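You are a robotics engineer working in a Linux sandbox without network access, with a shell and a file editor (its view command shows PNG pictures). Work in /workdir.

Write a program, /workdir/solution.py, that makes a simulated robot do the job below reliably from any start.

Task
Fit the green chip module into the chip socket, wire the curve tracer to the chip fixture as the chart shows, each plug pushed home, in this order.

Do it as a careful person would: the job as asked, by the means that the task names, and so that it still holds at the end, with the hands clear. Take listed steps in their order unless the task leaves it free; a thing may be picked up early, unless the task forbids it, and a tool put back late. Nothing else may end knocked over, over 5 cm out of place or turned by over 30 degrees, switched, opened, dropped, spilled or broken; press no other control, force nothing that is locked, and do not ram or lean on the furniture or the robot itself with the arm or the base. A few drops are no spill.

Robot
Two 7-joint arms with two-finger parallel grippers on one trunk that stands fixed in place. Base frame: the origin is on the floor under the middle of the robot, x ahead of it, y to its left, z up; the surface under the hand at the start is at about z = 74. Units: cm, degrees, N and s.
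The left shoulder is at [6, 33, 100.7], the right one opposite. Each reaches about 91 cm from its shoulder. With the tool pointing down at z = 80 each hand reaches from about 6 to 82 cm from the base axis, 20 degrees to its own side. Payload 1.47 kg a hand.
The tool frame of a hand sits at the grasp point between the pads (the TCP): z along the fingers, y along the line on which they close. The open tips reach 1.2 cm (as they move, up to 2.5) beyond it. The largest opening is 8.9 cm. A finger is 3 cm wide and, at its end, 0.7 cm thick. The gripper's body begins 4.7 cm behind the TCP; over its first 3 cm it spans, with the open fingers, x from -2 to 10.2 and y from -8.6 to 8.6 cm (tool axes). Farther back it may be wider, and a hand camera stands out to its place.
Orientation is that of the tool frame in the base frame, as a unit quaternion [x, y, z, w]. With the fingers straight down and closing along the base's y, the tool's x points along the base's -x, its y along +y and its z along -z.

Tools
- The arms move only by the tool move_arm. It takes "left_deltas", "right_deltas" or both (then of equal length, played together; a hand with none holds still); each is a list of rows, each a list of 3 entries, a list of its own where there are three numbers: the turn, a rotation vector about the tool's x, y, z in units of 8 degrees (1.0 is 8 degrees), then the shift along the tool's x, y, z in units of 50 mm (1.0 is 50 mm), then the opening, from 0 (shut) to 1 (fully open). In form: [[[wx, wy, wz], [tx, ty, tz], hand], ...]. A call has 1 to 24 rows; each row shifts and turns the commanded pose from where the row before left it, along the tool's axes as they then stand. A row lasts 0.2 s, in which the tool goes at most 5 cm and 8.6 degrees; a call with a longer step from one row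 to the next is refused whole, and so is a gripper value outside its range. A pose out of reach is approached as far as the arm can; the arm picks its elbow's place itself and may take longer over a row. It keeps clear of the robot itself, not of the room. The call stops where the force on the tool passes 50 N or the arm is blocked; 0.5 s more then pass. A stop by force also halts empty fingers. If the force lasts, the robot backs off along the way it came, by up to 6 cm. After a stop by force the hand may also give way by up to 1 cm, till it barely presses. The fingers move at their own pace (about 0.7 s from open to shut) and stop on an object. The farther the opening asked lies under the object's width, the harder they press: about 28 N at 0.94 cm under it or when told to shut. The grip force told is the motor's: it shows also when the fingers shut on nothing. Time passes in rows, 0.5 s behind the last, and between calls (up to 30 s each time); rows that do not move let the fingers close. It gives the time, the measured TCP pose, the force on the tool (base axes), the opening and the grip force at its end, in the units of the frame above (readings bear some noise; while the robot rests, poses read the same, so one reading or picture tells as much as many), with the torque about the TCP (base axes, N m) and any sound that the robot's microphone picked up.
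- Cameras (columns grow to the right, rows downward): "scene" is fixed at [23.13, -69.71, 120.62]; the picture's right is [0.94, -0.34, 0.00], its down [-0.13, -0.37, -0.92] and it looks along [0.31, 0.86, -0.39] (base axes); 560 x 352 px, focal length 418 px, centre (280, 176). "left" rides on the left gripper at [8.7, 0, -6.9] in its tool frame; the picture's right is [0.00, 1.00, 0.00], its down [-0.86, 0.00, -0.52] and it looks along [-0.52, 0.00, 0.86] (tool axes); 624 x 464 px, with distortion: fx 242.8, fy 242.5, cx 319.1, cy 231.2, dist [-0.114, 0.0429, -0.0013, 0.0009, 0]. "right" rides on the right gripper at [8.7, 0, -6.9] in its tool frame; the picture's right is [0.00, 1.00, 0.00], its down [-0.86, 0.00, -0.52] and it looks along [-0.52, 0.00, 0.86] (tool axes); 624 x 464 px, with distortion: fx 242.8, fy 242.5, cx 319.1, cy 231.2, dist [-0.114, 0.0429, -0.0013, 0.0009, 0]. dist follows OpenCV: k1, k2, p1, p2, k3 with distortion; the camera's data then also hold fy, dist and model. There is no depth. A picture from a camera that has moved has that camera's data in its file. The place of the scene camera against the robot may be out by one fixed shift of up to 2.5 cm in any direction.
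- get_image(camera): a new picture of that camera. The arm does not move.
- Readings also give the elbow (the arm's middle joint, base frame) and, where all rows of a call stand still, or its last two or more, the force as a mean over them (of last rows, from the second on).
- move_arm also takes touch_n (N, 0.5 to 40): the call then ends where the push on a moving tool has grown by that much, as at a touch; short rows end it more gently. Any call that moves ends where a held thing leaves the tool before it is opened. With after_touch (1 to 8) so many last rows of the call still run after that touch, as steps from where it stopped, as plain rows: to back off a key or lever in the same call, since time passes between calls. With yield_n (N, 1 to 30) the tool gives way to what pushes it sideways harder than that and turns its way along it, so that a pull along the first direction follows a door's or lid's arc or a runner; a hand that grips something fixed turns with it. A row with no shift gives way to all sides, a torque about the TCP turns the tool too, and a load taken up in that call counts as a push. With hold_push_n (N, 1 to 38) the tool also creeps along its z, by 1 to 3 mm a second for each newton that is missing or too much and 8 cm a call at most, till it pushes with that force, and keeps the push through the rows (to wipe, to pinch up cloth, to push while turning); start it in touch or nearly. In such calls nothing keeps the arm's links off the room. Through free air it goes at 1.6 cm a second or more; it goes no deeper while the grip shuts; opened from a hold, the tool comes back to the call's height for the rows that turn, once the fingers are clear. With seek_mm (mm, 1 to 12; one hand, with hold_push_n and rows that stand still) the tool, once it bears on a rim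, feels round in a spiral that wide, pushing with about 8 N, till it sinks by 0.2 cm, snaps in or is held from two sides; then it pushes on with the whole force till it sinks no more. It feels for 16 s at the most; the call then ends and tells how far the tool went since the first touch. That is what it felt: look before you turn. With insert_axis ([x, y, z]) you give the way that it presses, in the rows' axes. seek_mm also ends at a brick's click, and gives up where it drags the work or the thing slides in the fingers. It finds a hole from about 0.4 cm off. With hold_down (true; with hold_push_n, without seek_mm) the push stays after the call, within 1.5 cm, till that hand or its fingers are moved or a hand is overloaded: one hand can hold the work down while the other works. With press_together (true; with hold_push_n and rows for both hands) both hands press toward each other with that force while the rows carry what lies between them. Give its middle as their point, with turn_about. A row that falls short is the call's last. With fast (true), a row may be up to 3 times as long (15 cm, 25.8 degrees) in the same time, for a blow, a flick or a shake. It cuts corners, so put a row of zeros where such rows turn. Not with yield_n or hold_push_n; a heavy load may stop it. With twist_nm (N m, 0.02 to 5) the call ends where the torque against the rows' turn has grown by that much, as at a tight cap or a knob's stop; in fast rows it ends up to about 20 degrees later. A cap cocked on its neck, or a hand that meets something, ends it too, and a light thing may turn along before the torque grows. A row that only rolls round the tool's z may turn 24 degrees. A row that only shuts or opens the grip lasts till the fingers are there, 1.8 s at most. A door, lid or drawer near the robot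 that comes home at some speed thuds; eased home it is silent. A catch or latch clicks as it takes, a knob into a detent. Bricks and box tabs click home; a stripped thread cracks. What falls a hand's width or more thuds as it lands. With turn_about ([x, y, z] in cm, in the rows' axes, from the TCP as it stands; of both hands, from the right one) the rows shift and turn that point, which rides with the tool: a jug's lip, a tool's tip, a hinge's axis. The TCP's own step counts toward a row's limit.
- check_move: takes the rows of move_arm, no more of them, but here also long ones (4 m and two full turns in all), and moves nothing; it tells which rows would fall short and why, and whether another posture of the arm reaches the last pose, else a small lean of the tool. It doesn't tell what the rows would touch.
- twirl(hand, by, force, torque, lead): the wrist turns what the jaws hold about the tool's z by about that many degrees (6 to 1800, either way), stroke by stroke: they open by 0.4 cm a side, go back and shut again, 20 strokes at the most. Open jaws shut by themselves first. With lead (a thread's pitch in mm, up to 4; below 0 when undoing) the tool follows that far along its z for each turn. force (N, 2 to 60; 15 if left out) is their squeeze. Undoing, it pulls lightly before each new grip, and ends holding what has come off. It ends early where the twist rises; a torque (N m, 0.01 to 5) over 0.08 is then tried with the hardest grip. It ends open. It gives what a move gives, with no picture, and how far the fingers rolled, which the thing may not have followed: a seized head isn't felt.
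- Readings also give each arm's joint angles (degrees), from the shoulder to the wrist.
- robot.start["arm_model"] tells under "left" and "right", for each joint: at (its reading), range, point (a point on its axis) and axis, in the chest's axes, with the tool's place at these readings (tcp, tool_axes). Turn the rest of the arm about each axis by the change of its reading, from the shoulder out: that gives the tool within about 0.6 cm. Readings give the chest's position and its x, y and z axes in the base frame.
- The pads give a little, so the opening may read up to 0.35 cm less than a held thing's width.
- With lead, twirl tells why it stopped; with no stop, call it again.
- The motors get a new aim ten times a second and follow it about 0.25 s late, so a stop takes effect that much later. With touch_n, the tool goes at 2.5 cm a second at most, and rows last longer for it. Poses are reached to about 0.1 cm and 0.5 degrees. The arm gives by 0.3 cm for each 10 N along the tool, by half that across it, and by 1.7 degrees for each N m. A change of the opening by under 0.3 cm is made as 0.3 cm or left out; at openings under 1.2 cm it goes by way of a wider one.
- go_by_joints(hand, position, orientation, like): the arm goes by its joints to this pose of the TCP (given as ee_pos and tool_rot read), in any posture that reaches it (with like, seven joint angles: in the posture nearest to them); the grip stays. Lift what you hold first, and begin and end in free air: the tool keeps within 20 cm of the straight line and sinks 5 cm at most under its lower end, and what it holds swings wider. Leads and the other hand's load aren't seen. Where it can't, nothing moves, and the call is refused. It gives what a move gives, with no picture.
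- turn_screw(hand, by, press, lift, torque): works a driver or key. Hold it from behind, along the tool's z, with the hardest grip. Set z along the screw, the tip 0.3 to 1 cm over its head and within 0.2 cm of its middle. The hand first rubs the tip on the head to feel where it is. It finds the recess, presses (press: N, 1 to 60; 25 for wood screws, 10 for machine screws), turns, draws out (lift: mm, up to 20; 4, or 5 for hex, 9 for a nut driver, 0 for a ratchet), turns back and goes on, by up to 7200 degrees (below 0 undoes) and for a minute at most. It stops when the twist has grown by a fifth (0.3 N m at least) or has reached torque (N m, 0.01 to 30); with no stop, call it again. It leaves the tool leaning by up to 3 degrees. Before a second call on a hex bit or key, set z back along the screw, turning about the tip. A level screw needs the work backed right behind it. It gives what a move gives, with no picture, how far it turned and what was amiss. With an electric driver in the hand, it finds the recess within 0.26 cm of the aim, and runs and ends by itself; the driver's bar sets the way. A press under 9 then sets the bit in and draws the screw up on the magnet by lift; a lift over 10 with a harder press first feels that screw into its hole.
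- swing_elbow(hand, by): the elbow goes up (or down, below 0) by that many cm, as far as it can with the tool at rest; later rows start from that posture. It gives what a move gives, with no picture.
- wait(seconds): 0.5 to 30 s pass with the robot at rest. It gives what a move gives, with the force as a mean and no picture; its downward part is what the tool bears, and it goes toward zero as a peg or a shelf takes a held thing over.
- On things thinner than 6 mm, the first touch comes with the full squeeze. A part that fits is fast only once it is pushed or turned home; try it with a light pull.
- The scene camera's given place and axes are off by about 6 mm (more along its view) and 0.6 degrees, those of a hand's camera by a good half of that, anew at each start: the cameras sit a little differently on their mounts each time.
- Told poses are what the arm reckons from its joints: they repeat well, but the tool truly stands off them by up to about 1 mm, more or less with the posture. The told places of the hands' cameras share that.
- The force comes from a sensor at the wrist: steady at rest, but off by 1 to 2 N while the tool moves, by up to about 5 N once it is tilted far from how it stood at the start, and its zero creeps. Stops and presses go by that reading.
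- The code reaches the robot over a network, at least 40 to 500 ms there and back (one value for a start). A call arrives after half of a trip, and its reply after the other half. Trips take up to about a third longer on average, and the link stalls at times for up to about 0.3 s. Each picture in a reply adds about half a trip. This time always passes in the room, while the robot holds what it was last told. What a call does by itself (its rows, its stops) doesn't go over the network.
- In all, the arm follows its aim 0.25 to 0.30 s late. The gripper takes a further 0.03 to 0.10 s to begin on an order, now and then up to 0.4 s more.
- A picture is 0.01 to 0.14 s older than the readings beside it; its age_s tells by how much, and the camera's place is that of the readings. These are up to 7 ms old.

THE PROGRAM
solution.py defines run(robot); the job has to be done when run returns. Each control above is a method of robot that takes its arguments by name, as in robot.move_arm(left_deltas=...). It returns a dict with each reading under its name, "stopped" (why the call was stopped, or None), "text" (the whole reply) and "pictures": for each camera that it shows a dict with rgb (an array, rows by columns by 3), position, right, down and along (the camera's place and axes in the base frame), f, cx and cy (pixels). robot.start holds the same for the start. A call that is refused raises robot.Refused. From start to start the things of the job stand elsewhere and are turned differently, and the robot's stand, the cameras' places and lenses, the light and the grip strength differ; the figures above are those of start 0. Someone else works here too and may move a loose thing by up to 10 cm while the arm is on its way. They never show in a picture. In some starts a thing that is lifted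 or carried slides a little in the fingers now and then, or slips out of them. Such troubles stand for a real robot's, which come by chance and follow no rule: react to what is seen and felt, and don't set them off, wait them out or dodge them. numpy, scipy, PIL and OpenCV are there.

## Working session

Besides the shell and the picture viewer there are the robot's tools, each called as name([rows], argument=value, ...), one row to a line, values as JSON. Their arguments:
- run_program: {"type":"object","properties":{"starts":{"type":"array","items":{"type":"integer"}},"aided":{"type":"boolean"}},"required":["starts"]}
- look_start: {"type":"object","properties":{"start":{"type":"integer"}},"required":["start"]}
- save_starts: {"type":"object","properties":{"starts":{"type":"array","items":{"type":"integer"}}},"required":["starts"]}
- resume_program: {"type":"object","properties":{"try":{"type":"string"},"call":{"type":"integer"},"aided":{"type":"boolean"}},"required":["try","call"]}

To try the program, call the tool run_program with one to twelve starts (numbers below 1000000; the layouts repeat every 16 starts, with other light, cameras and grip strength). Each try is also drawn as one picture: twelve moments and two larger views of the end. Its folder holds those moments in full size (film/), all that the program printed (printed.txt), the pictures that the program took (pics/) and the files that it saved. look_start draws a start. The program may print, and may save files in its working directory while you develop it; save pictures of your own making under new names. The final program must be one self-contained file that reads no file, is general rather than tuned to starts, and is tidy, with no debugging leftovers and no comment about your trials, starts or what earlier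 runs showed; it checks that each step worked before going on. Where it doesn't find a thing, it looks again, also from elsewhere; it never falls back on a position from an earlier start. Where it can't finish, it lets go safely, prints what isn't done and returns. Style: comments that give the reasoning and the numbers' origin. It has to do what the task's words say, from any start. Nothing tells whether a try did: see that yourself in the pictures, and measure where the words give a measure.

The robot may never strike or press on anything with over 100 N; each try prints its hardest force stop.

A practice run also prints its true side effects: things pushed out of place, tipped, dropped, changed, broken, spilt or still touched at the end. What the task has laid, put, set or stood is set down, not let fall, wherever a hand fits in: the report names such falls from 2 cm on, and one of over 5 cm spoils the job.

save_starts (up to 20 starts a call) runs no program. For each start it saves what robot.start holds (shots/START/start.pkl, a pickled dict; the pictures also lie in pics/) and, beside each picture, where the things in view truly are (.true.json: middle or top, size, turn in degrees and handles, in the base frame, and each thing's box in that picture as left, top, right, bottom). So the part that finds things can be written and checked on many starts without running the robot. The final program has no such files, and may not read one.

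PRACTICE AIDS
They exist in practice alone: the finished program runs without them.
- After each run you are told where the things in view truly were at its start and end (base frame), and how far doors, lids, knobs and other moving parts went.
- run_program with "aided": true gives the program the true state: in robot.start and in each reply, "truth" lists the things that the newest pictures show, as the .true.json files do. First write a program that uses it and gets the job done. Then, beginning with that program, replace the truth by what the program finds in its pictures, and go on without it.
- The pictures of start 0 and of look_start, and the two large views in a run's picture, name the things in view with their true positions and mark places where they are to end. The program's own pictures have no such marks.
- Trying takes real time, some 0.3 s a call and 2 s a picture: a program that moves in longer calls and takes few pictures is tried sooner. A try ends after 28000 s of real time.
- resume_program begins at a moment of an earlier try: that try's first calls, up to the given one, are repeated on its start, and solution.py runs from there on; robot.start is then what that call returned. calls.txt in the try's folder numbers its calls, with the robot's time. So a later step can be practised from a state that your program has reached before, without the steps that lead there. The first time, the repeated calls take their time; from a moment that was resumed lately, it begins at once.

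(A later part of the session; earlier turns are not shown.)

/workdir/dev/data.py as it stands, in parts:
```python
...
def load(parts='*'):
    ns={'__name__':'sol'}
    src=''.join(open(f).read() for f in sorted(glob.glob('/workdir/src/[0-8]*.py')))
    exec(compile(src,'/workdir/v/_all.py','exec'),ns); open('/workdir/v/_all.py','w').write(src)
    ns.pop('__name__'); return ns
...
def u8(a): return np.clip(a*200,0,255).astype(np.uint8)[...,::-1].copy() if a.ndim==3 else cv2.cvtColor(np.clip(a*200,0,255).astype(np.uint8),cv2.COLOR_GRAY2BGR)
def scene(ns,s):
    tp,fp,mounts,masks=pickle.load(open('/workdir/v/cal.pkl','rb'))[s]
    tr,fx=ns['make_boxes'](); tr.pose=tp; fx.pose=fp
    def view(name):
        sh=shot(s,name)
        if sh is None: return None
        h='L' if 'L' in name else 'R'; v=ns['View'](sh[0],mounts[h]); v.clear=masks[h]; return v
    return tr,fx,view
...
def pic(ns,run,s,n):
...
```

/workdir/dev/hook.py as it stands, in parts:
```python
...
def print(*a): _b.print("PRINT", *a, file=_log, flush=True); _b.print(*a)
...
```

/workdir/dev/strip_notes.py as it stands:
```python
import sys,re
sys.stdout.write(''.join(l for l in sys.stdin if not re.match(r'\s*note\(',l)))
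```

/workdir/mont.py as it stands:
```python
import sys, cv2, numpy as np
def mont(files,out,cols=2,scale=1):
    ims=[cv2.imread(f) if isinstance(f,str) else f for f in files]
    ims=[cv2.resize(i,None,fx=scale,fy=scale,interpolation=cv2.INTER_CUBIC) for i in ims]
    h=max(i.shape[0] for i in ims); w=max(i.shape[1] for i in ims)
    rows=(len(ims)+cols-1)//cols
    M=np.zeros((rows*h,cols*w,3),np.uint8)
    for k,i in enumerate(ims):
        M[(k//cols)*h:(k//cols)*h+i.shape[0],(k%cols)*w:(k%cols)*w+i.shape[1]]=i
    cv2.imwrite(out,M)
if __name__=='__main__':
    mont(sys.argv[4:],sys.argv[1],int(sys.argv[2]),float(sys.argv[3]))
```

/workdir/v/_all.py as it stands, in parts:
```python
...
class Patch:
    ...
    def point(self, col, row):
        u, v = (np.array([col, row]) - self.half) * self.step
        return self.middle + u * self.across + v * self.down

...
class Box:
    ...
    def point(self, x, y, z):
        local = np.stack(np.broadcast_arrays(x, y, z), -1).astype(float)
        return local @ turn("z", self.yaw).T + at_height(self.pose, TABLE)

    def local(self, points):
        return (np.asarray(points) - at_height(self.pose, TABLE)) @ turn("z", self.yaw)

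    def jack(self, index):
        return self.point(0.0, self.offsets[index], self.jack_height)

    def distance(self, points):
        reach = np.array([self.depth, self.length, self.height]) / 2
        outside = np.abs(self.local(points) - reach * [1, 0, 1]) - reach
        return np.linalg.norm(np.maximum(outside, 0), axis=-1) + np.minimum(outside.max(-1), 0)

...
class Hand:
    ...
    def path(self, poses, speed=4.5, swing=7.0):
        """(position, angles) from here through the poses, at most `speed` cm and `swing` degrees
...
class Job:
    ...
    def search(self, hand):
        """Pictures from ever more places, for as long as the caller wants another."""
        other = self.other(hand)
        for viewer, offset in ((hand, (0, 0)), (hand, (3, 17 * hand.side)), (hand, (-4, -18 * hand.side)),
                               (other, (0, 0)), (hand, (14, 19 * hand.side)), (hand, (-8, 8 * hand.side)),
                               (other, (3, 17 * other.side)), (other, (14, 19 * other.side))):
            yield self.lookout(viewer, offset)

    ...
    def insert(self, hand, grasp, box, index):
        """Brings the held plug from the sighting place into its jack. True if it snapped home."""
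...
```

```bash
cd /workdir; cat dev/kin.py | head -50; python3 - <<'E'
import sys; sys.path.insert(0,'dev')
from data import *
ns=load()
for s in range(16,32):
    tr,fx,view=scene(ns,s)
    so=fx.point(3.8,0,0)
    print(s-16, tr.pose, fx.pose, 'socket from R %.1f L %.1f'%(np.hypot(so[0]-6,so[1]+33),np.hypot(so[0]-6,so[1]-33)), 'jack1 R %.1f'%np.hypot(*(fx.jack(1)[:2]-[6,-33])), 'brace red R %.1f'%np.hypot(*(tr.point(5,-2.6,0)[:2]-[6,-33])), 'near corner %.1f'%np.hypot(*(tr.point(2,-10,0)[:2]-[6,-33])))
E
```

```text
from data import *
from scipy.spatial.transform import Rotation as R
from scipy.optimize import least_squares
d=pickle.load(open(glob.glob('/workdir/shots/*/start.pkl')[0],'rb')); M=d['arm_model']
def fk(h,q):
    m=M[h]; Rm=np.eye(3); t=np.zeros(3)
    for i in range(7):
        a=np.array(m['axis'][i]); p=np.array(m['point'][i]); r=R.from_rotvec(a/np.linalg.norm(a)*np.radians(q[i]-m['at'][i])).as_matrix()
        t=t+Rm@(p-r@p); Rm=Rm@r
        if i==2: el=Rm@np.array(m['point'][3])+t
    return Rm@m['tcp']+t+[0,0,100.7],Rm@np.array(m['tool_axes']).T,el+[0,0,100.7]
def ik(h,pos,axes,q0,j=2,val=None):
    def e(q):
        p,a,_=fk(h,q); r=np.r_[p-pos,R.from_matrix(a.T@axes).as_rotvec()*20]
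        return np.r_[r,(q-q0)*1e-3] if val is None else np.r_[r,(q[j]-val)*0.3]
    f=least_squares(e,q0); return f.x,np.abs(f.fun[:6]).max()
if __name__=='__main__':
    ns=load(); tool=ns['tool']
    E=np.array(ns['EASY_POSTURE'])
    for pos,yaw in (([48,-9,99.5],0),([51,12.6,86.5],0),([54,17,80],0),([61,17,80],0),([45,6,77],-90),([40,-30,77],-90)):
        print(pos,yaw); q=E.copy()
        for v in (0,-15,-30,-45,-60,-75,-90,-105):
            q,err=ik('right',np.array(pos),tool(yaw),q,2,v); print('  ',q.round(0),'%.2f'%err,fk('right',q)[2].round(0))
0 [60.37 28.33  0.19] [58.51 -0.59  4.15] socket from R 65.1 L 65.4 jack1 R 65.9 brace red R 83.5 near corner 76.3
1 [54.97 18.39 -0.11] [ 53.56 -10.02  -2.12] socket from R 56.2 L 67.1 jack1 R 57.1 brace red R 72.7 near corner 65.6
2 [60.04 28.56 -0.38] [60.2  -2.18  0.02] socket from R 65.7 L 67.8 jack1 R 66.8 brace red R 83.4 near corner 76.1
3 [60.24 13.63  0.15] [ 58.21 -14.57  -1.85] socket from R 58.9 L 73.6 jack1 R 58.9 brace red R 73.8 near corner 67.1
4 [65.18 18.26  0.1 ] [ 65.47 -11.46   0.16] socket from R 66.8 L 77.3 jack1 R 66.5 brace red R 80.6 near corner 73.8
5 [55.15 33.67 -0.15] [52.68  2.98 -1.76] socket from R 61.9 L 58.8 jack1 R 64.5 brace red R 83.9 near corner 76.3
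6 [60.44 28.68  0.05] [58.58 -0.34 -3.48] socket from R 65.0 L 65.6 jack1 R 67.0 brace red R 83.8 near corner 76.5
7 [60.3  23.4  -0.02] [59.4  -7.08 -1.1 ] socket from R 62.8 L 69.9 jack1 R 63.5 brace red R 80.1 near corner 73.0
8 [65.39 18.51 -0.01] [ 63.42 -11.07  -2.54] socket from R 65.0 L 75.5 jack1 R 65.2 brace red R 80.9 near corner 74.1
9 [55.16 18.25  0.11] [ 53.15 -12.42   2.38] socket from R 55.0 L 68.2 jack1 R 55.0 brace red R 72.8 near corner 65.7
10 [65.2  28.28 -0.4 ] [64.28 -2.18  2.57] socket from R 69.4 L 71.3 jack1 R 69.9 brace red R 86.9 near corner 79.8
11 [65.31 18.67 -0.06] [ 64.24 -11.18   2.87] socket from R 65.8 L 76.0 jack1 R 65.2 brace red R 80.9 near corner 74.1
12 [50.27 28.56  0.1 ] [49.02 -1.54  2.09] socket from R 56.5 L 58.1 jack1 R 58.3 brace red R 76.8 near corner 69.3
13 [60.13 28.45 -0.06] [57.99 -1.53 -2.23] socket from R 64.0 L 65.7 jack1 R 65.7 brace red R 83.4 near corner 76.1
14 [60.21 33.56 -0.39] [58.07  4.2   1.25] socket from R 67.2 L 62.8 jack1 R 69.0 brace red R 87.1 near corner 79.7
15 [65.52 33.4   0.15] [64.32  4.44 -4.16] socket from R 72.4 L 68.5 jack1 R 74.6 brace red R 90.8 near corner 83.5
```

```bash
cd /workdir; cat > dev/t_insp.py <<'E'
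import sys,re; sys.path.insert(0,'/workdir/dev')
from data import *
ns=load()
def cases(run,starts):
    for s in starts:
        L=open(f'/workdir/runs/{run:03d}_start{s}/log.txt').read().split('\n'); last=None; home=None
        for l in L:
            m=re.search(r'PIC (\d+)',l)
            if m: last=int(m.group(1))
            m=re.search(r'# home (\w+)',l)
            if m: home=m.group(1)
            m=re.search(r'# inspect (curve tracer|chip fixture) (\d) (\S+)',l)
            if m: yield s,last,int(m.group(1)=='chip fixture'),int(m.group(2)),m.group(3),home
if __name__=='__main__':
    v,b=pic(ns,13,60,30)
    for t in v.truth: print(t)
E
python3 dev/t_insp.py | cut -c1-330
```

```text
{'name': 'green chip module', 'centre': [52.7, -1.4, 83.1], 'size': [2.6, 3.4, 1.9], 'yaw': 92.0, 'tilt': 0, 'foot_top_z': [82.2, 84.1]}
{'name': 'chip socket', 'top': [52.8, -1.5, 82.2], 'size': [2.7, 3.5], 'yaw': -88.0}
{'name': 'blue test lead', 'centre': [31.3, 26.5, 74.2], 'corners': [[29.5, 2.3, 74.6], [31.0, 50.9, 74.6], [31.0, 50.9, 74.6], [29.5, 2.3, 74.6]], 'top_z': 74.6}
{'name': 'blue test plug', 'centre': [31.1, 53.4, 74.6], 'size': [1.2, 1.2, 5.5], 'yaw': 79.0, 'tilt': 90, 'foot_top_z': [74.0, 75.2]}
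{'name': 'blue test plug', 'centre': [29.0, -0.3, 74.6], 'size': [1.2, 1.2, 5.5], 'yaw': 53.0, 'tilt': 90, 'foot_top_z': [74.0, 75.2]}
{'name': 'red test lead', 'centre': [31.1, 12.7, 74.4], 'corners': [[37.6, 36.2, 74.6], [37.6, 36.2, 74.6], [27.5, -11.5, 74.6], [27.5, -11.5, 74.6]], 'top_z': 74.7}
{'name': 'red test plug', 'centre': [38.4, 38.6, 74.6], 'size': [1.2, 1.2, 5.5], 'yaw': 162.0, 'tilt': 90, 'foot_top_z': [73.8, 75.4]}
{'name': 'red test plug', 'centre': [27.2, -14.0, 74.6], 'size': [1.2, 1.2, 5.5], 'yaw': -5.0, 'tilt': 90, 'foot_top_z': [73.9, 75.4]}
{'name': 'green test lead', 'centre': [37.6, 12.1, 75.3], 'corners': [[46.5, 28.5, 78.2], [37.0, 25.6, 75.5], [40.6, -10.5, 74.6], [40.6, -10.5, 74.6]], 'top_z': 78.2}
{'name': 'green test plug', 'centre': [49.0, 28.5, 78.2], 'size': [1.2, 1.2, 5.5], 'yaw': 87.0, 'tilt': 90, 'foot_top_z': [77.5, 78.9]}
{'name': 'green test plug', 'centre': [40.7, -13.0, 74.6], 'size': [1.2, 1.2, 5.5], 'yaw': 3.0, 'tilt': 90, 'foot_top_z': [73.9, 75.3]}
{'name': 'black test lead', 'centre': [36.4, 14.9, 75.2], 'corners': [[46.5, 20.1, 78.2], [32.6, 26.0, 74.8], [40.5, -4.5, 74.7], [40.5, -4.5, 74.7]], 'top_z': 78.2}
{'name': 'black test plug', 'centre': [49.0, 20.1, 78.2], 'size': [1.2, 1.2, 5.5], 'yaw': -89.0, 'tilt': 90, 'foot_top_z': [77.4, 79.0]}
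{'name': 'black test plug', 'centre': [41.7, -6.7, 74.7], 'size': [1.2, 1.2, 5.5], 'yaw': -150.0, 'tilt': 89, 'foot_top_z': [73.7, 75.6]}
{'name': 'yellow test lead', 'centre': [41.0, 12.6, 74.2], 'corners': [[44.0, 36.8, 74.6], [44.0, 36.8, 74.6], [37.7, -11.6, 74.6], [37.7, -11.6, 74.6]], 'top_z': 74.6}
{'name': 'yellow test plug', 'centre': [44.2, 39.3, 74.6], 'size': [1.2, 1.2, 5.5], 'yaw': 139.0, 'tilt': 90, 'foot_top_z': [74.0, 75.2]}
```

```bash
cd /workdir; cat >> dev/t_insp.py <<'E'
    import collections
    for s,n,k,i,out,home in cases(13,[48,49,50,51,53,55,56,57,58,60,62]):
        v,b=pic(ns,13,s,n); box=b[k]; col=box.plugged[i]
        P=[t for t in v.truth if t['name']==col+' test plug' and np.linalg.norm(np.array(t['centre'])-box.jack(i))<4]
        if not P: print(s,n,k,i,col,'no truth'); continue
        l=box.local(P[0]['centre'])-[0,box.offsets[i],box.jack_height]
        print(s,n,k,i,col,home,out[:4],l,P[0]['tilt'], '<<<' if l[0]<-1.45 else '')
E
python3 dev/t_insp.py | tail -n +17 | awk '{print}' | grep -E "<<<|False|black|no truth"; python3 - <<'E'
import sys; sys.path.insert(0,'/workdir/dev')
from t_insp import *
A=[[],[]]
for s,n,k,i,out,home in cases(13,[48,49,50,51,53,55,56,57,58,60,62]):
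    v,b=pic(ns,13,s,n); box=b[k]; col=box.plugged[i]
    P=[t for t in v.truth if t['name']==col+' test plug' and np.linalg.norm(np.array(t['centre'])-box.jack(i))<4]
    if P and home=='True': A[k].append(box.local(P[0]['centre'])-[0,box.offsets[i],box.jack_height])
for a in A: print(np.mean(a,0),np.std(a,0),len(a))
E
```

```text
48 19 0 4 black True 3.05 [-1.07  0.01  0.07] 90 
48 57 1 2 yellow no truth
48 74 1 4 black True 4.25 [-1.25  0.07 -0.09] 90 
49 19 0 4 black True 3.05 [-1.19  0.15  0.07] 89 
49 29 0 3 blue False 3.55 [-1.24  0.09 -0.03] 91 
49 67 1 2 yellow no truth
49 82 1 4 black True 3.3 [-1.07 -0.15 -0.09] 90 
50 31 0 4 black True 3.0 [-1.17 -0.02  0.07] 90 
50 38 0 2 green True 3.25 [-1.56  0.09  0.07] 89 <<<
50 69 1 2 yellow no truth
50 86 1 4 black True 3.2 [-1.09  0.04 -0.09] 90 
51 68 0 4 black True 3.05 [-0.39 -0.3   0.07] 91 
51 161 1 4 black True 3.2 [-1.23 -0.04  0.01] 90 
53 19 0 2 green False 3.35 [-0.27  0.06  0.07] 91 
53 24 0 4 black True 3.2 [-1.35 -0.11  0.07] 90 
53 75 1 2 yellow no truth
53 112 1 4 black True 3.35 [-1.2  -0.08 -0.09] 90 
55 38 0 4 black True 3.05 [-1.1   0.09  0.07] 89 
55 62 1 2 yellow no truth
55 79 1 4 black True 3.75 [-1.17  0.04 -0.09] 90 
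56 21 0 4 black True 3.2 [-0.94 -0.05 -0.03] 91 
56 65 1 2 yellow no truth
56 81 1 5 blue False 3.85 [-1.02 -0.06 -0.09] 90 
56 86 1 4 black True 3.75 [-1.28  0.19 -0.09] 89 
57 21 0 4 black True 3.05 [-0.6  -0.35  0.07] 91 
57 26 0 3 blue False 3.05 [-0.46 -0.19 -0.03] 91 
57 60 1 2 yellow no truth
57 79 1 4 black True 3.45 [-1.13 -0.08 -0.09] 90 
58 40 0 3 blue False 3.35 [-1.28 -0.02  0.07] 91 
58 137 1 2 yellow no truth
58 187 1 4 black True 3.35 [-1.16  0.01 -0.09] 90 
60 28 0 4 black True 3.2 [-1.22  0.05  0.07] 90 
60 64 1 2 yellow no truth
60 69 1 7 green False 4.15 [-0.84 -0.23 -0.09] 90 
60 81 1 4 black True 4.35 [-1.12  0.07 -0.09] 90 
62 32 0 2 green False 3.75 [-1.09 -0.22 -0.03] 91 
62 72 0 4 black True 3.1 [-1.11 -0.05  0.07] 90 
62 169 1 4 black True 3.45 [-1.12 -0.02  0.01] 90 
[-1.15  0.02  0.07] [0.19 0.09 0.01] 45
[-1.15  0.01 -0.07] [0.15 0.1  0.04] 40
```

```bash
cd /workdir; python3 - <<'E'
import sys; sys.path.insert(0,'/workdir/dev')
from t_insp import *
import collections
v,b=pic(ns,13,60,30)
for t in v.truth:
    if 'plug' not in t['name'] and 'lead' not in t['name']: print(t)
A=collections.defaultdict(list); B=collections.defaultdict(list)
for s,n,k,i,out,home in cases(13,[48,49,50,51,53,55,56,57,58,60,62]):
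    v,b=pic(ns,13,s,n); box=b[k]; col=box.plugged[i]
    P=[t for t in v.truth if t['name']==col+' test plug' and np.linalg.norm(np.array(t['centre'])-box.jack(i))<4]
    T=[t for t in v.truth if t['name']==box.name]
    if not P or not T: continue
    T=T[0]; yaw=(T['yaw']+45)%90-45
    l=(np.array(P[0]['centre'])-T['centre'])@ns['turn']('z',yaw)
    if home=='True': A[k,i].append(l)
    else: print(s,k,i,col,'not heard',l,out)
for k in sorted(A): print(k,np.mean(A[k],0),np.std(A[k],0),len(A[k]))
E
```

```text
{'name': 'green chip module', 'centre': [52.7, -1.4, 83.1], 'size': [2.6, 3.4, 1.9], 'yaw': 92.0, 'tilt': 0, 'foot_top_z': [82.2, 84.1]}
{'name': 'chip socket', 'top': [52.8, -1.5, 82.2], 'size': [2.7, 3.5], 'yaw': -88.0}
(0, 4) [-6.5 -8.4  0.2] [0. 0. 0.] 1
```

```bash
cd /workdir; cat > dev/t_end.py <<'E'
import sys,pickle,glob,numpy as np
np.set_printoptions(precision=2,suppress=True,linewidth=200)
from scipy.spatial.transform import Rotation as R
def end_state(folder):
    F=sorted(glob.glob(folder+'/p*.pkl')); out={}
    for f in F[::-1][:6]:
        T=pickle.load(open(f,'rb'))['truth'] or []
        for name,offs in (('curve tracer',(2-np.arange(5))*4.2),('chip fixture',(3.5-np.arange(8))*3.3)):
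            B=[t for t in T if t['name']==name]
            if not B or name in out: continue
            B=B[0]; yaw=(B['yaw']+45)%90-45; res={}
            for t in T:
                if t['name'].endswith('plug') and t['centre'][2]>77:
                    l=(np.array(t['centre'])-B['centre'])@R.from_euler('z',yaw,degrees=True).as_matrix()
                    i=np.argmin(abs(offs-l[1]))
                    if abs(offs[i]-l[1])<1 and -9<l[0]<-5: res[int(i)]=(t['name'][:3],round(l[0],2),round(l[1]-offs[i],2))
            out[name]=(B['centre'],B['yaw'],dict(sorted(res.items())))
    return out
if __name__=='__main__':
    for d in sorted(glob.glob(f'/workdir/runs/{int(sys.argv[1]):03d}_*')):
        print(d.split('/')[-1])
        for k,v in end_state(d).items(): print('  ',k[:6],*v)
E
python3 dev/t_end.py 13 | sed 's/np.float64//g'
```

```text
013_start48
013_start49
013_start50
013_start51
013_start53
013_start55
013_start56
013_start57
013_start58
013_start60
013_start62
013_start63
```

```bash
cd /workdir; python3 - <<'E'
import pickle,glob,collections
c=collections.Counter()
for f in sorted(glob.glob('runs/013_start60/p*.pkl')):
    T=pickle.load(open(f,'rb'))['truth']
    for t in T: c[t['name']]+=1
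print(c)
E
tail -30 runs/013_start60/printed.txt | cut -c1-300; tail -3 runs/013_start60/calls.txt; cat shots/0/*.true.json | head -c 1500
```

```text
Counter({'red test plug': 166, 'green test plug': 166, 'black test plug': 166, 'blue test plug': 160, 'yellow test plug': 89, 'green chip module': 83, 'chip socket': 83, 'blue test lead': 83, 'red test lead': 83, 'green test lead': 83, 'black test lead': 83, 'yellow test lead': 83})
Chart: red to jack 2, yellow to jack 3, green to jack 8, blue to jack 6, black to jack 5
Done. {2: 'green', 4: 'black', 1: 'yellow', 3: 'blue', 0: 'red'} {1: 'red', 2: 'yellow', 7: 'green', 5: 'blue', 4: 'black'}
432 665.4 s get_image
433 666.9 s move_arm
434 667.1 s get_imagecat: 'shots/0/*.true.json': No such file or directory
```

```bash
cd /workdir; cat > dev/t_end.py <<'E'
import sys,pickle,glob,numpy as np
np.set_printoptions(precision=2,suppress=True,linewidth=200)
from scipy.spatial.transform import Rotation as R
def end_state(folder):
    F=sorted(glob.glob(folder+'/p*.pkl')); d=pickle.load(open(F[-1],'rb')); T=d['truth'] or []
    S=[t for t in T if t['name']=='chip socket']
    if not S: return 'no truth'
    S=S[0]; A=R.from_euler('z',(S['yaw']+45)%90-45,degrees=True).as_matrix(); fx={}; tr=[]
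    for t in T:
        if t['name'].endswith('plug') and t['centre'][2]>77:
            l=(np.array(t['centre'])-S['top'])@A
            if l[1]<14: i=round(3.5-l[1]/3.3); fx[i+1]='%s %.2f %.2f'%(t['name'][:3],l[0]+3.8,l[1]-(3.5-i)*3.3)
            else: tr.append(t['centre'])
    tr=np.array(sorted(tr,key=lambda p:-p[1]))
    res=tr[:,0]-np.polyval(np.polyfit(tr[:,1],tr[:,0],1),tr[:,1]) if len(tr)>2 else None
    return dict(sorted(fx.items())),res
if __name__=='__main__':
    for d in sorted(glob.glob(f'/workdir/runs/{int(sys.argv[1]):03d}_*')):
        print(d.split('/')[-1],end_state(d))
E
python3 dev/t_end.py 13 | sed 's/np.float64//g'
```

```text
013_start48 ({2: 'red -1.14 0.01', 5: 'bla -1.23 -0.00', 6: 'blu -1.26 -0.01', 8: 'gre -1.12 -0.04'}, array([-0.02,  0.04,  0.  , -0.04,  0.02]))
013_start49 ({2: 'red -1.19 -0.02', 5: 'bla -1.04 -0.02', 6: 'blu -1.03 -0.02', 8: 'gre -1.20 0.07'}, array([ 0.  ,  0.04,  0.08, -0.28,  0.16]))
013_start50 ({2: 'red -1.14 -0.04', 5: 'bla -1.07 -0.04', 6: 'blu -1.22 0.06', 8: 'gre -1.20 0.06'}, array([ 0.08, -0.05, -0.08, -0.01,  0.06]))
013_start51 ({2: 'red -1.30 0.02', 5: 'bla -1.13 0.05', 6: 'blu -1.16 0.01', 8: 'gre -1.15 0.05'}, array([-0., -0., -0., -0.]))
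013_start53 ({5: 'bla -1.14 -0.02', 8: 'gre -1.00 -0.02'}, array([-0.04,  0.04,  0.02,  0.  , -0.02]))
013_start55 ({2: 'red -1.05 0.07', 5: 'bla -1.17 0.06', 6: 'blu -1.12 0.06', 8: 'gre -1.10 0.06'}, array([ 0.04, -0.09,  0.08, -0.05,  0.02]))
013_start56 ({2: 'red -1.35 0.06', 5: 'bla -1.27 0.06', 6: 'blu -1.72 0.05', 8: 'gre -1.10 0.06'}, array([ 0.  , -0.07,  0.06,  0.09, -0.08]))
013_start57 ({2: 'red -1.11 0.03', 5: 'bla -1.06 0.02', 6: 'blu -1.08 0.02', 8: 'gre -1.01 0.01'}, array([-0.04,  0.08,  0.1 , -0.28,  0.14]))
013_start58 ({2: 'red -1.33 -0.07', 5: 'bla -1.17 -0.09', 6: 'blu -1.08 -0.09', 8: 'gre -1.11 -0.02'}, array([ 0.05, -0.02, -0.16,  0.13]))
013_start60 ({2: 'red -1.00 -0.00', 5: 'bla -1.06 0.07', 6: 'blu -1.14 0.06', 8: 'gre -2.02 0.11'}, array([-0.  , -0.01, -0.02,  0.07, -0.04]))
013_start62 ({2: 'red -1.27 0.03', 5: 'bla -1.09 0.09', 6: 'blu -1.25 -0.00', 8: 'gre -1.30 0.07'}, array([ 0.16, -0.37,  0.12,  0.1 ]))
013_start63 ({}, None)
```

```bash
cd /workdir; n=$(grep -n "passed its" runs/013_start56/log.txt | head -1 | cut -d: -f1); W=330 ./lg 013 56 $((n-7)) $((n+3)); for s in 50 51; do n=$(grep -n "left the tool" runs/013_start$s/log.txt | head -1 | cut -d: -f1); echo; W=300 ./lg 013 $s $((n-2)) $((n+3)); done; for s in 48 49 50 55 56 57 60; do echo "$s: lay $(grep -c '# lay' runs/013_start$s/log.txt) rake $(grep -c '# rake' runs/013_start$s/log.txt) limber $(grep -c '# limber' runs/013_start$s/log.txt) carry $(grep -c '# carry' runs/013_start$s/log.txt) grasp $(grep -c '# grasp' runs/013_start$s/log.txt) took $(grep -c '# took' runs/013_start$s/log.txt) reach $(grep -c 'out of reach' runs/013_start$s/log.txt)"; done
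```

```text
302 [559/1219] R travel/hover/pick_plug/connect 11  [50.0, -21.45, 87.08] F [-0.6, -0.1, 0.3] w 2.21 j [-27, 6, 43, -92]  
303 PIC 68 right hover/pick_plug/connect
  # green wide [ 49.97 -21.47 290.  ] near [([ 49.96, -21.47, 289.  ])]
  # grasp {'cost': (1.2584099769592285), 'position': ([ 49.77, -20.91,  76.83]), 'angles': ((289.0), 0, 0), 'opening': 2.2, 'square': False, 'along': 0.6, 'twist': 0.0}
304 [561/1221] R travel/take/pick_plug/connect 3  [49.81, -20.84, 79.23] F [-0.4, -0.1, 0.1] w 2.21 j [-22, 18, 37, -80]  
305 [562/1222] R take/pick_plug/connect 1  [49.81, -21.0, 78.41] F [-0.3, 0.1, 0.0] w 2.21 j [-22, 19, 36, -79]  
306 [564/1225] R take/pick_plug/connect 4 {'touch_n': 4} [49.73, -20.91, 76.87] F [-0.4, 0.1, 0.1] w 2.21 j [-20, 21, 35, -77]  
307 [567/1239] R grip/take/pick_plug/connect 1  [49.96, -21.03, 77.58] F [-0.2, -1.7, 5.8] w 1.53 j [-21, 20, 35, -78] STOP stops so far: 1, the hardest at 50 N | stopped in row 1 (right hand): the force on the tool passed its limit at 50 N (the readings are from after the stop); the commanded pose is now the me
  # took [ 49.77 -20.91  76.83] ((289.0), 0, 0) short 0.06 width 1.53
308 [568/1245] R grip/take/pick_plug/connect 1  [49.84, -20.97, 77.51] F [-0.3, 0.0, 0.0] w 2.21 j [-21, 20, 36, -78]  stops so far: 1, the hardest at 50 N
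309 [572/1248] R travel/lookout/search/seek_plug/connect 14  [51.74, -18.6, 99.51] F [-0.5, 0.1, 0.1] w 2.21 j [-26, 1, 44, -162]  stops so far: 1, the hardest at 50 N

  # took [43.7  -1.69 76.83] ((272.5), 0, 0) short 0.34 width 1.09
  # lay blue [-22.73  -2.34   0.  ] beyond 16.049999999999997
260 [423/1009] R set_down/lay_plug 3 {'touch_n': 6.0} [43.58, -1.76, 80.65] F [-0.5, 0.0, 0.5] w 0.0 j [28, 18, 11, -49] STOP stopped in row 2 (right hand): the held thing left the tool; the commanded pose is now the measured one
261 [424/1010] R set_down/lay_plug 1  [43.56, -1.72, 78.39] F [-0.3, -0.1, 0.7] w 0.0 j [29, 20, 11, -48]  
262 [426/1014] R set_down/lay_plug 4 {'touch_n': 3} [43.64, -1.7, 77.65] F [-0.2, 0.3, 1.5] w 0.0 j [29, 22, 11, -48] STOP 
263 [427/1018] R grip/set_down/lay_plug 1  [43.63, -1.7, 77.64] F [-0.2, -0.1, 0.6] w 2.21 j [29, 22, 11, -48]  

549 [865/1870] L set_down/lay_plug 6 {'touch_n': 6.0} [49.76, 0.09, 80.68] F [3.2, -2.8, -2.0] w 1.09 j [164, -47, -118, 7] STOP stops so far: 1, the hardest at 50 N
550 [866/1873] L set_down/lay_plug 1  [49.67, 0.32, 78.36] F [0.9, 0.5, -0.2] w 1.09 j [165, -49, -120, 8]  stops so far: 1, the hardest at 50 N
551 [867/1881] L set_down/lay_plug 4 {'touch_n': 3} [49.65, 0.3, 77.61] F [0.3, 0.8, 0.0] w 0.0 j [166, -50, -120, 9] STOP stops so far: 1, the hardest at 50 N | stopped in row 3 (left hand): the held thing left the tool; the commanded pose is now the measured one
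552 [868/1885] L grip/set_down/lay_plug 1  [49.64, 0.3, 77.6] F [0.4, 0.7, -0.1] w 2.21 j [166, -50, -120, 9]  stops so far: 1, the hardest at 50 N
553 [873/1889] L travel/lookout/survey 20  [49.49, 20.72, 99.57] F [0.2, 0.7, -0.3] w 2.21 j [117, -57, -71, -124]  stops so far: 1, the hardest at 50 N
554 PIC 88 left lookout/survey
48: lay 4 rake 0 limber 0 carry 0 grasp 14 took 15 reach 0
49: lay 2 rake 6 limber 0 carry 0 grasp 18 took 13 reach 0
50: lay 6 rake 1 limber 0 carry 0 grasp 20 took 20 reach 0
55: lay 4 rake 1 limber 0 carry 0 grasp 15 took 16 reach 0
56: lay 6 rake 1 limber 0 carry 0 grasp 20 took 18 reach 0
57: lay 5 rake 1 limber 0 carry 0 grasp 16 took 16 reach 0
60: lay 7 rake 0 limber 0 carry 0 grasp 18 took 19 reach 0
```

```bash
cd /workdir; grep -n "# rake\|# grasp\|wide\|# took\|# lay\|R rake\|L rake" runs/013_start49/log.txt | sed -E "s/np.float64//g; s/array//g" | cut -c1-190 | awk '/rake/{f=1} f' | head -48; grep -B3 "# rake" runs/013_start49/log.txt | grep PIC
```

```text
318:  # rake [ 51.65 -13.22  74.6 ] gap 1.6780511327224543 (268.2648437826818, 0, 35)
320:241 [427/953] R rake/pick_plug/connect 1 {'touch_n': 4} [50.97, -13.14, 77.38] F [0.2, 0.1, 0.7] w 0.0 j [80, 32, -49, -48] STOP 
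321:242 [430/960] R rake/pick_plug/connect 10 {'touch_n': 12} [46.32, -13.07, 77.4] F [0.2, 0.1, -0.1] w 0.0 j [92, 30, -55, -47]  
322:243 [431/961] R rake/pick_plug/connect 1  [46.81, -13.01, 78.91] F [-0.1, 0.1, 0.0] w 0.0 j [96, 28, -59, -49]  
328:  # yellow wide [ 51.65 -13.08 265.  ] near [([ 51.61, -13.31, 262.5 ])]
329:  # grasp None
330:  # rake [ 51.61 -13.31  74.6 ] gap 1.7183478839438662 (268.2648437826818, 0, 35)
332:250 [445/978] R rake/pick_plug/connect 1 {'touch_n': 4} [51.0, -13.21, 77.44] F [0.1, 0.3, 0.7] w 0.0 j [153, -28, -128, 28] STOP 
333:251 [448/984] R rake/pick_plug/connect 10 {'touch_n': 12} [46.29, -13.1, 77.48] F [0.1, -0.1, 0.0] w 0.0 j [152, -21, -124, 35]  
334:252 [449/985] R rake/pick_plug/connect 1  [46.76, -13.14, 78.94] F [0.2, 0.0, -0.1] w 0.0 j [150, -18, -123, 31]  
340:  # yellow wide [ 51.62 -13.26 265.  ] near [([ 51.59, -13.43, 262.5 ])]
341:  # grasp None
342:  # rake [ 51.59 -13.43  74.6 ] gap 1.735017329188885 (268.2648437826818, 0, 35)
344:259 [463/1000] R rake/pick_plug/connect 1 {'touch_n': 4} [51.0, -13.34, 77.39] F [0.0, -0.1, 1.2] w 0.0 j [152, -28, -128, 28] STOP 
345:260 [465/1008] R rake/pick_plug/connect 10 {'touch_n': 12} [46.31, -13.34, 77.43] F [0.2, 0.0, -0.2] w 0.0 j [151, -22, -124, 35]  
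346:261 [466/1009] R rake/pick_plug/connect 1  [46.77, -13.29, 78.88] F [0.1, -0.1, -0.3] w 0.0 j [149, -19, -123, 32]  
352:  # yellow wide [ 51.2  -13.55 264.5 ] near [([ 51.21, -13.79, 262.5 ])]
353:  # grasp None
354:  # rake [ 51.21 -13.79  74.6 ] gap 2.105503278621569 (268.2648437826818, 0, 35)
356:268 [480/1024] R rake/pick_plug/connect 1 {'touch_n': 4} [51.03, -13.88, 77.26] F [0.0, -0.1, 0.8] w 0.0 j [154, -27, -130, 30] STOP 
357:269 [483/1032] R rake/pick_plug/connect 10 {'touch_n': 12} [46.25, -13.7, 77.32] F [0.1, -0.1, 0.1] w 0.0 j [152, -20, -126, 37]  
358:270 [484/1033] R rake/pick_plug/connect 1  [46.84, -13.64, 78.79] F [-0.1, -0.1, 0.0] w 0.0 j [151, -18, -125, 33]  
364:  # yellow wide [ 50.89 -13.75 263.5 ] near [([ 50.88, -14.  , 262.  ])]
365:  # grasp None
366:  # rake [ 50.88 -14.    74.6 ] gap 2.4280264335219375 (268.2648437826818, 0, 35)
368:277 [498/1049] R rake/pick_plug/connect 1 {'touch_n': 4} [50.98, -14.0, 77.34] F [0.2, 0.0, 0.5] w 0.0 j [152, -27, -129, 28] STOP 
369:278 [501/1057] R rake/pick_plug/connect 10 {'touch_n': 12} [46.21, -14.0, 77.25] F [0.4, -0.1, -0.1] w 0.0 j [150, -21, -125, 36]  
370:279 [502/1059] R rake/pick_plug/connect 1  [46.7, -13.96, 78.85] F [0.1, -0.1, 0.1] w 0.0 j [149, -18, -124, 32]  
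376:  # yellow wide [ 50.5  -14.05 263.  ] near [([ 50.5 , -14.27, 262.  ])]
377:  # grasp None
378:  # rake [ 50.5  -14.27  74.6 ] gap 2.7953802226905413 (268.2648437826818, 0, 35)
380:286 [516/1075] R rake/pick_plug/connect 1 {'touch_n': 4} [51.08, -14.28, 76.88] F [0.6, -0.3, 1.4] w 0.0 j [154, -27, -131, 29] STOP 
381:287 [519/1085] R rake/pick_plug/connect 10 {'touch_n': 12} [46.37, -14.18, 77.07] F [1.8, -0.1, 5.3] w 0.0 j [152, -21, -127, 37]  
382:288 [520/1088] R rake/pick_plug/connect 1  [46.68, -14.18, 78.27] F [-0.2, 0.1, -0.1] w 0.0 j [151, -18, -126, 34]  
388:  # yellow wide [ 45.95 -13.97 245.  ] near [([ 45.92, -14.25, 244.5 ])]
389:  # grasp {'cost': (1.2512999773025513), 'position': ([ 46.18, -13.71,  76.83]), 'angles': ((244.5), 0, 0), 'opening': 2.2, 'square': False, 'along': 0.6, 'twist': 0.0}
394:  # took [ 46.18 -13.71  76.83] ((244.5), 0, 0) short 0.11 width 1.23
395:  # lay yellow [-10.52 -10.4    0.  ] beyond -3.75
405:  # yellow wide [ 42.63 -19.55 269.  ] near [([ 42.58, -19.72, 269.5 ])]
406:  # grasp {'cost': (0.0), 'position': ([ 42.59, -19.12,  76.65]), 'angles': ((269.5), 0, 0), 'opening': 2.2, 'square': True, 'along': 0.0, 'twist': 0.0}
411:  # took [ 42.59 -19.12  76.65] ((269.5), 0, 0) short 0.07 width 1.21
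439:  # green wide [ 38.83 -23.08 261.5 ] near [([ 38.79, -23.23, 261.  ])]
440:  # grasp {'cost': (0.0), 'position': ([ 38.89, -22.64,  76.65]), 'angles': ((261.0), 0, 0), 'opening': 2.2, 'square': True, 'along': 0.0, 'twist': 0.0}
445:  # took [ 38.89 -22.64  76.65] ((261.0), 0, 0) short 0.08 width 1.21
472:  # blue wide [ 34.38 -13.51 280.5 ] near [([ 34.37, -13.79, 280.  ])]
473:  # grasp {'cost': (0.0), 'position': ([ 34.27, -13.2 ,  76.65]), 'angles': ((280.0), 0, 0), 'opening': 2.2, 'square': True, 'along': 0.0, 'twist': 0.0}
478:  # took [ 34.27 -13.2   76.65] ((280.0), 0, 0) short 0.05 width 1.23
507:  # black wide [ 51.25 -29.4  298.  ] near [([ 51.26, -29.33, 297.5 ])]
239 PIC 51 right hover/pick_plug/connect
248 PIC 53 right hover/pick_plug/connect
257 PIC 55 right hover/pick_plug/connect
266 PIC 57 right hover/pick_plug/connect
275 PIC 59 right hover/pick_plug/connect
284 PIC 61 right hover/pick_plug/connect
```

```bash
cd /workdir; python3 - <<'E'
import sys; sys.path.insert(0,'/workdir/dev')
from data import *
ns=load()
ims=[]
for n in (10,13,14,15,16,17,19):
    v,b=pic(ns,13,63,n); fx=b[1]
    mid=fx.point(5,0,fx.height+0.8)
    top=ns['TopView'](v,[],mid,(16,34),0.08)
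    top.seen&=fx.distance(top.patch.points)<1.6
    p=ns['find_chip'](top); print(n,p,[ (t['centre'],t['yaw']) for t in v.truth if 'module' in t['name']])
    maps=ns['colour_maps'](top.image,ns['local_white'](top.image,0.08,6.0))
    ims.append(np.vstack([u8(top.image*2),u8(np.dstack([maps['black'],maps['green'],0*maps['black']])*top.seen[...,None])]))
cv2.imwrite('v/p.png',np.hstack(ims))
E
```

```text
10 None [([71.0, -16.1, 74.9], -44.0)]
13 [ 69.04   0.45 -26.5 ] [([69.1, 0.4, 82.9], 65.0)]
14 None [([69.1, 0.4, 82.9], 65.0)]
15 [ 69.11   0.81 153.  ] [([69.1, 0.4, 82.9], 65.0)]
16 None [([69.1, 0.4, 82.9], 65.0)]
17 None [([69.1, 0.4, 82.9], 65.0)]
19 [ 68.56   0.81 -34.5 ] [([69.1, 0.4, 82.9], 65.0)]
```

View /workdir/v/p.png

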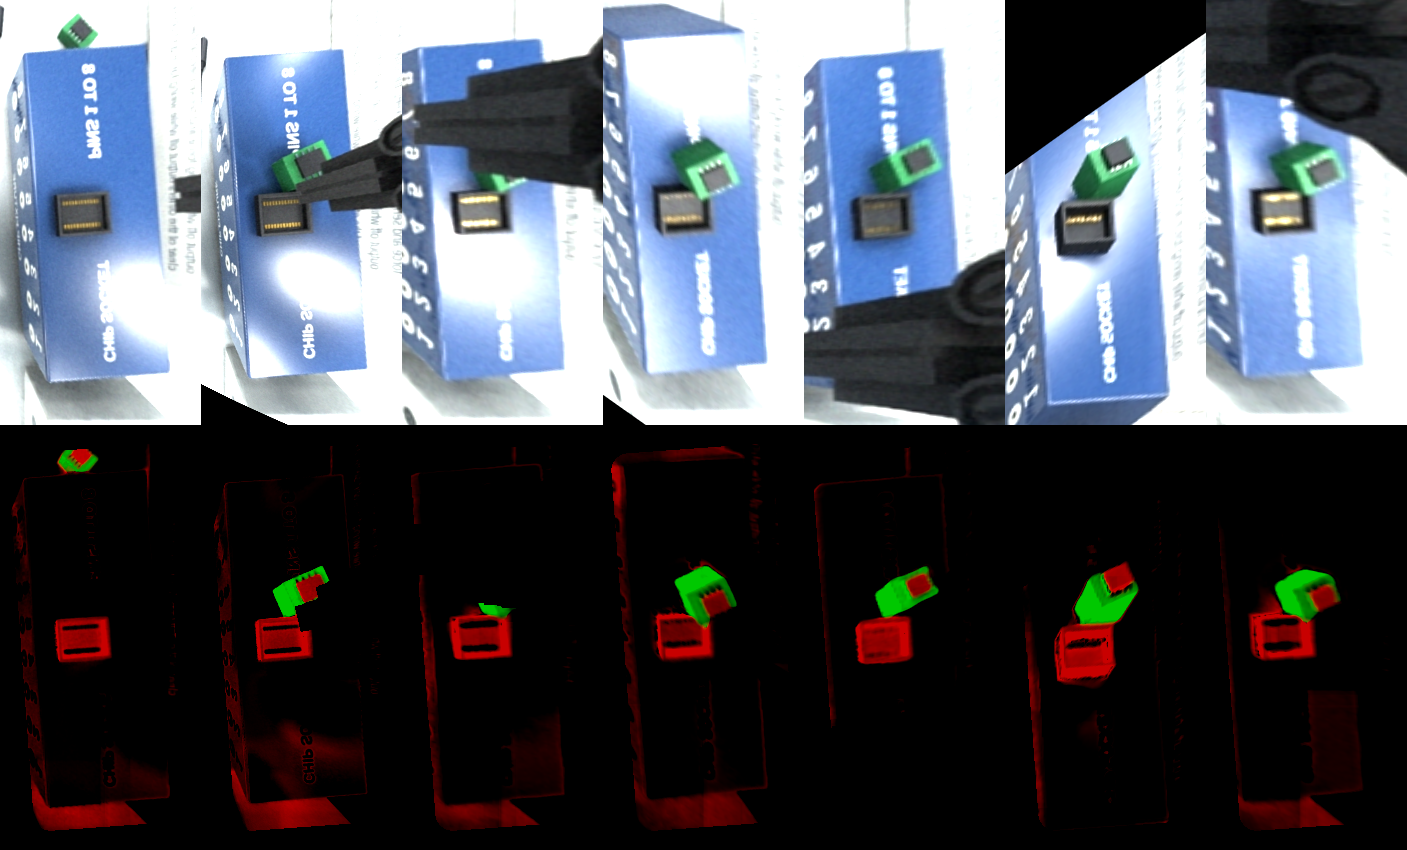

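```bash
cd /workdir; ls; wc -l src/*; cat build.sh; cat src/10_geometry.py
```

```text
__pycache__
build.sh
dev
lg
mont.py
pics
pv
runs
shots
solution.py
src
start0
v
  126 src/10_geometry.py
  207 src/20_boxes.py
  243 src/30_things.py
  149 src/40_hand.py
  692 src/50_job.py
 1417 total
#!/bin/bash
# build.sh [dev [experiment.py]]  -> solution.py
cd /workdir
if [ "$1" = dev ]; then cat src/[0-9]*.py dev/hook.py $2 > solution.py; else cat src/[0-9]*.py | python3 dev/strip_notes.py > solution.py; fi
python3 -m py_compile solution.py && wc -l solution.py
from contextlib import contextmanager

import cv2
import numpy as np
from scipy.optimize import least_squares, linear_sum_assignment
from scipy.spatial.transform import Rotation

# ---------------------------------------------------------------- geometry
UP = np.array([0.0, 0.0, 1.0])
DOWN = np.diag([-1.0, 1.0, -1.0])  # tool axes: fingers down, closing along y
TABLE = 74.0


def turn(axis, degrees):
    return Rotation.from_euler(axis, degrees, degrees=True).as_matrix()


def tool(yaw, pitch=0.0, roll=0.0):
    """Tool axes for a heading. The heading is where the tool's -x points, as does a held pin.

    Pitch swings the fingers toward the heading, roll swings them to its left.
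    """
    return turn("z", yaw) @ turn("x", roll) @ turn("y", -pitch) @ DOWN


def heading(yaw):
    return turn("z", yaw)[:, 0]


def bearing(vector):
    return float(np.degrees(np.arctan2(vector[1], vector[0])))


def wrap(degrees, low=-180.0):
    return (degrees - low) % 360.0 + low


def at_height(point, z):
    return np.array([point[0], point[1], z], float)


def disc(diameter):
    size = int(round(diameter)) | 1
    return cv2.getStructuringElement(cv2.MORPH_ELLIPSE, (size, size))


def peak(score):
    """Column and row of a map's maximum, refined by a parabola, and its value."""
    row, col = np.unravel_index(np.argmax(score), score.shape)

    def refine(line, i):
        if not 0 < i < len(line) - 1:
            return float(i)
        a, b, c = line[i - 1:i + 2]
        return i + 0.5 * (a - c) / min(a - 2 * b + c, -1e-9)

    return refine(score[row], col), refine(score[:, col], row), float(score[row, col])


class View:
    """A hand camera's picture with its pose. `mount` (shift, turn) corrects the told pose."""

    def __init__(self, picture, mount):
        self.rgb, self.mount = picture["rgb"], mount
        self.told_origin = np.array(picture["position"], float)
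        self.told_axes = np.array([picture[k] for k in ("right", "down", "along")], float).T
        self.focal = np.array([picture["f"], picture.get("fy", picture["f"])])
        self.centre = np.array([picture["cx"], picture["cy"]])
        self.dist = np.array(picture.get("dist", [0.0] * 5), float)
        self.clear = np.ones(self.rgb.shape[:2], np.float32)  # 0 where the gripper is in the way
        # The table is white and fills most of a picture, so it gives the white balance.
        pixels = self.rgb[:260:3, ::3].reshape(-1, 3).astype(np.float32)
        pale = pixels[pixels.min(1) >= np.percentile(pixels.min(1), 70)]
        self.image = self.rgb.astype(np.float32) / np.median(pale, axis=0)

    @property
    def origin(self):
        return self.told_origin + self.told_axes @ self.mount[:3]

    @property
    def axes(self):
        return self.told_axes @ Rotation.from_rotvec(self.mount[3:]).as_matrix()

    def project(self, points):
        local = (np.asarray(points) - self.origin) @ self.axes
        depth = np.maximum(local[..., 2], 1e-3)
        x, y = np.clip(local[..., 0] / depth, -3, 3), np.clip(local[..., 1] / depth, -3, 3)
        k1, k2, p1, p2, k3 = self.dist
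        r2 = x * x + y * y
        radial = 1 + r2 * (k1 + r2 * (k2 + r2 * k3))
        bent = [x * radial + 2 * p1 * x * y + p2 * (r2 + 2 * x * x),
                y * radial + 2 * p2 * x * y + p1 * (r2 + 2 * y * y)]
        return np.stack(bent, -1) * self.focal + self.centre

    def sample(self, points, image=None):
        """Colours (or values of `image`) at a 2D array of points; 0 outside the picture."""
        pixels = self.project(points).astype(np.float32)
        return cv2.remap(self.image if image is None else image, pixels, None, cv2.INTER_LINEAR)

    def sees(self, points):
        return self.sample(points, self.clear) > 0.99


class Patch:
    """A grid of points on a plane, for looking at that plane head-on in centimetres."""

    def __init__(self, middle, across, down, width, height, step):
        self.across, self.down, self.step = np.asarray(across, float), np.asarray(down, float), step
        self.half = np.array([round(width / 2 / step), round(height / 2 / step)])
        self.middle = np.asarray(middle, float)
        self.u, self.v = np.meshgrid(*[np.arange(-n, n + 1) * step for n in self.half])
        self.points = self.middle + self.u[..., None] * self.across + self.v[..., None] * self.down

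    def point(self, col, row):
        u, v = (np.array([col, row]) - self.half) * self.step
        return self.middle + u * self.across + v * self.down

    def cell(self, points):
        offset = np.asarray(points) - self.middle
        return np.stack([offset @ self.across, offset @ self.down], -1) / self.step + self.half


def level_patch(middle, width, height, step, yaw=0.0):
    return Patch(middle, heading(yaw), heading(yaw + 90), width, height, step)
```

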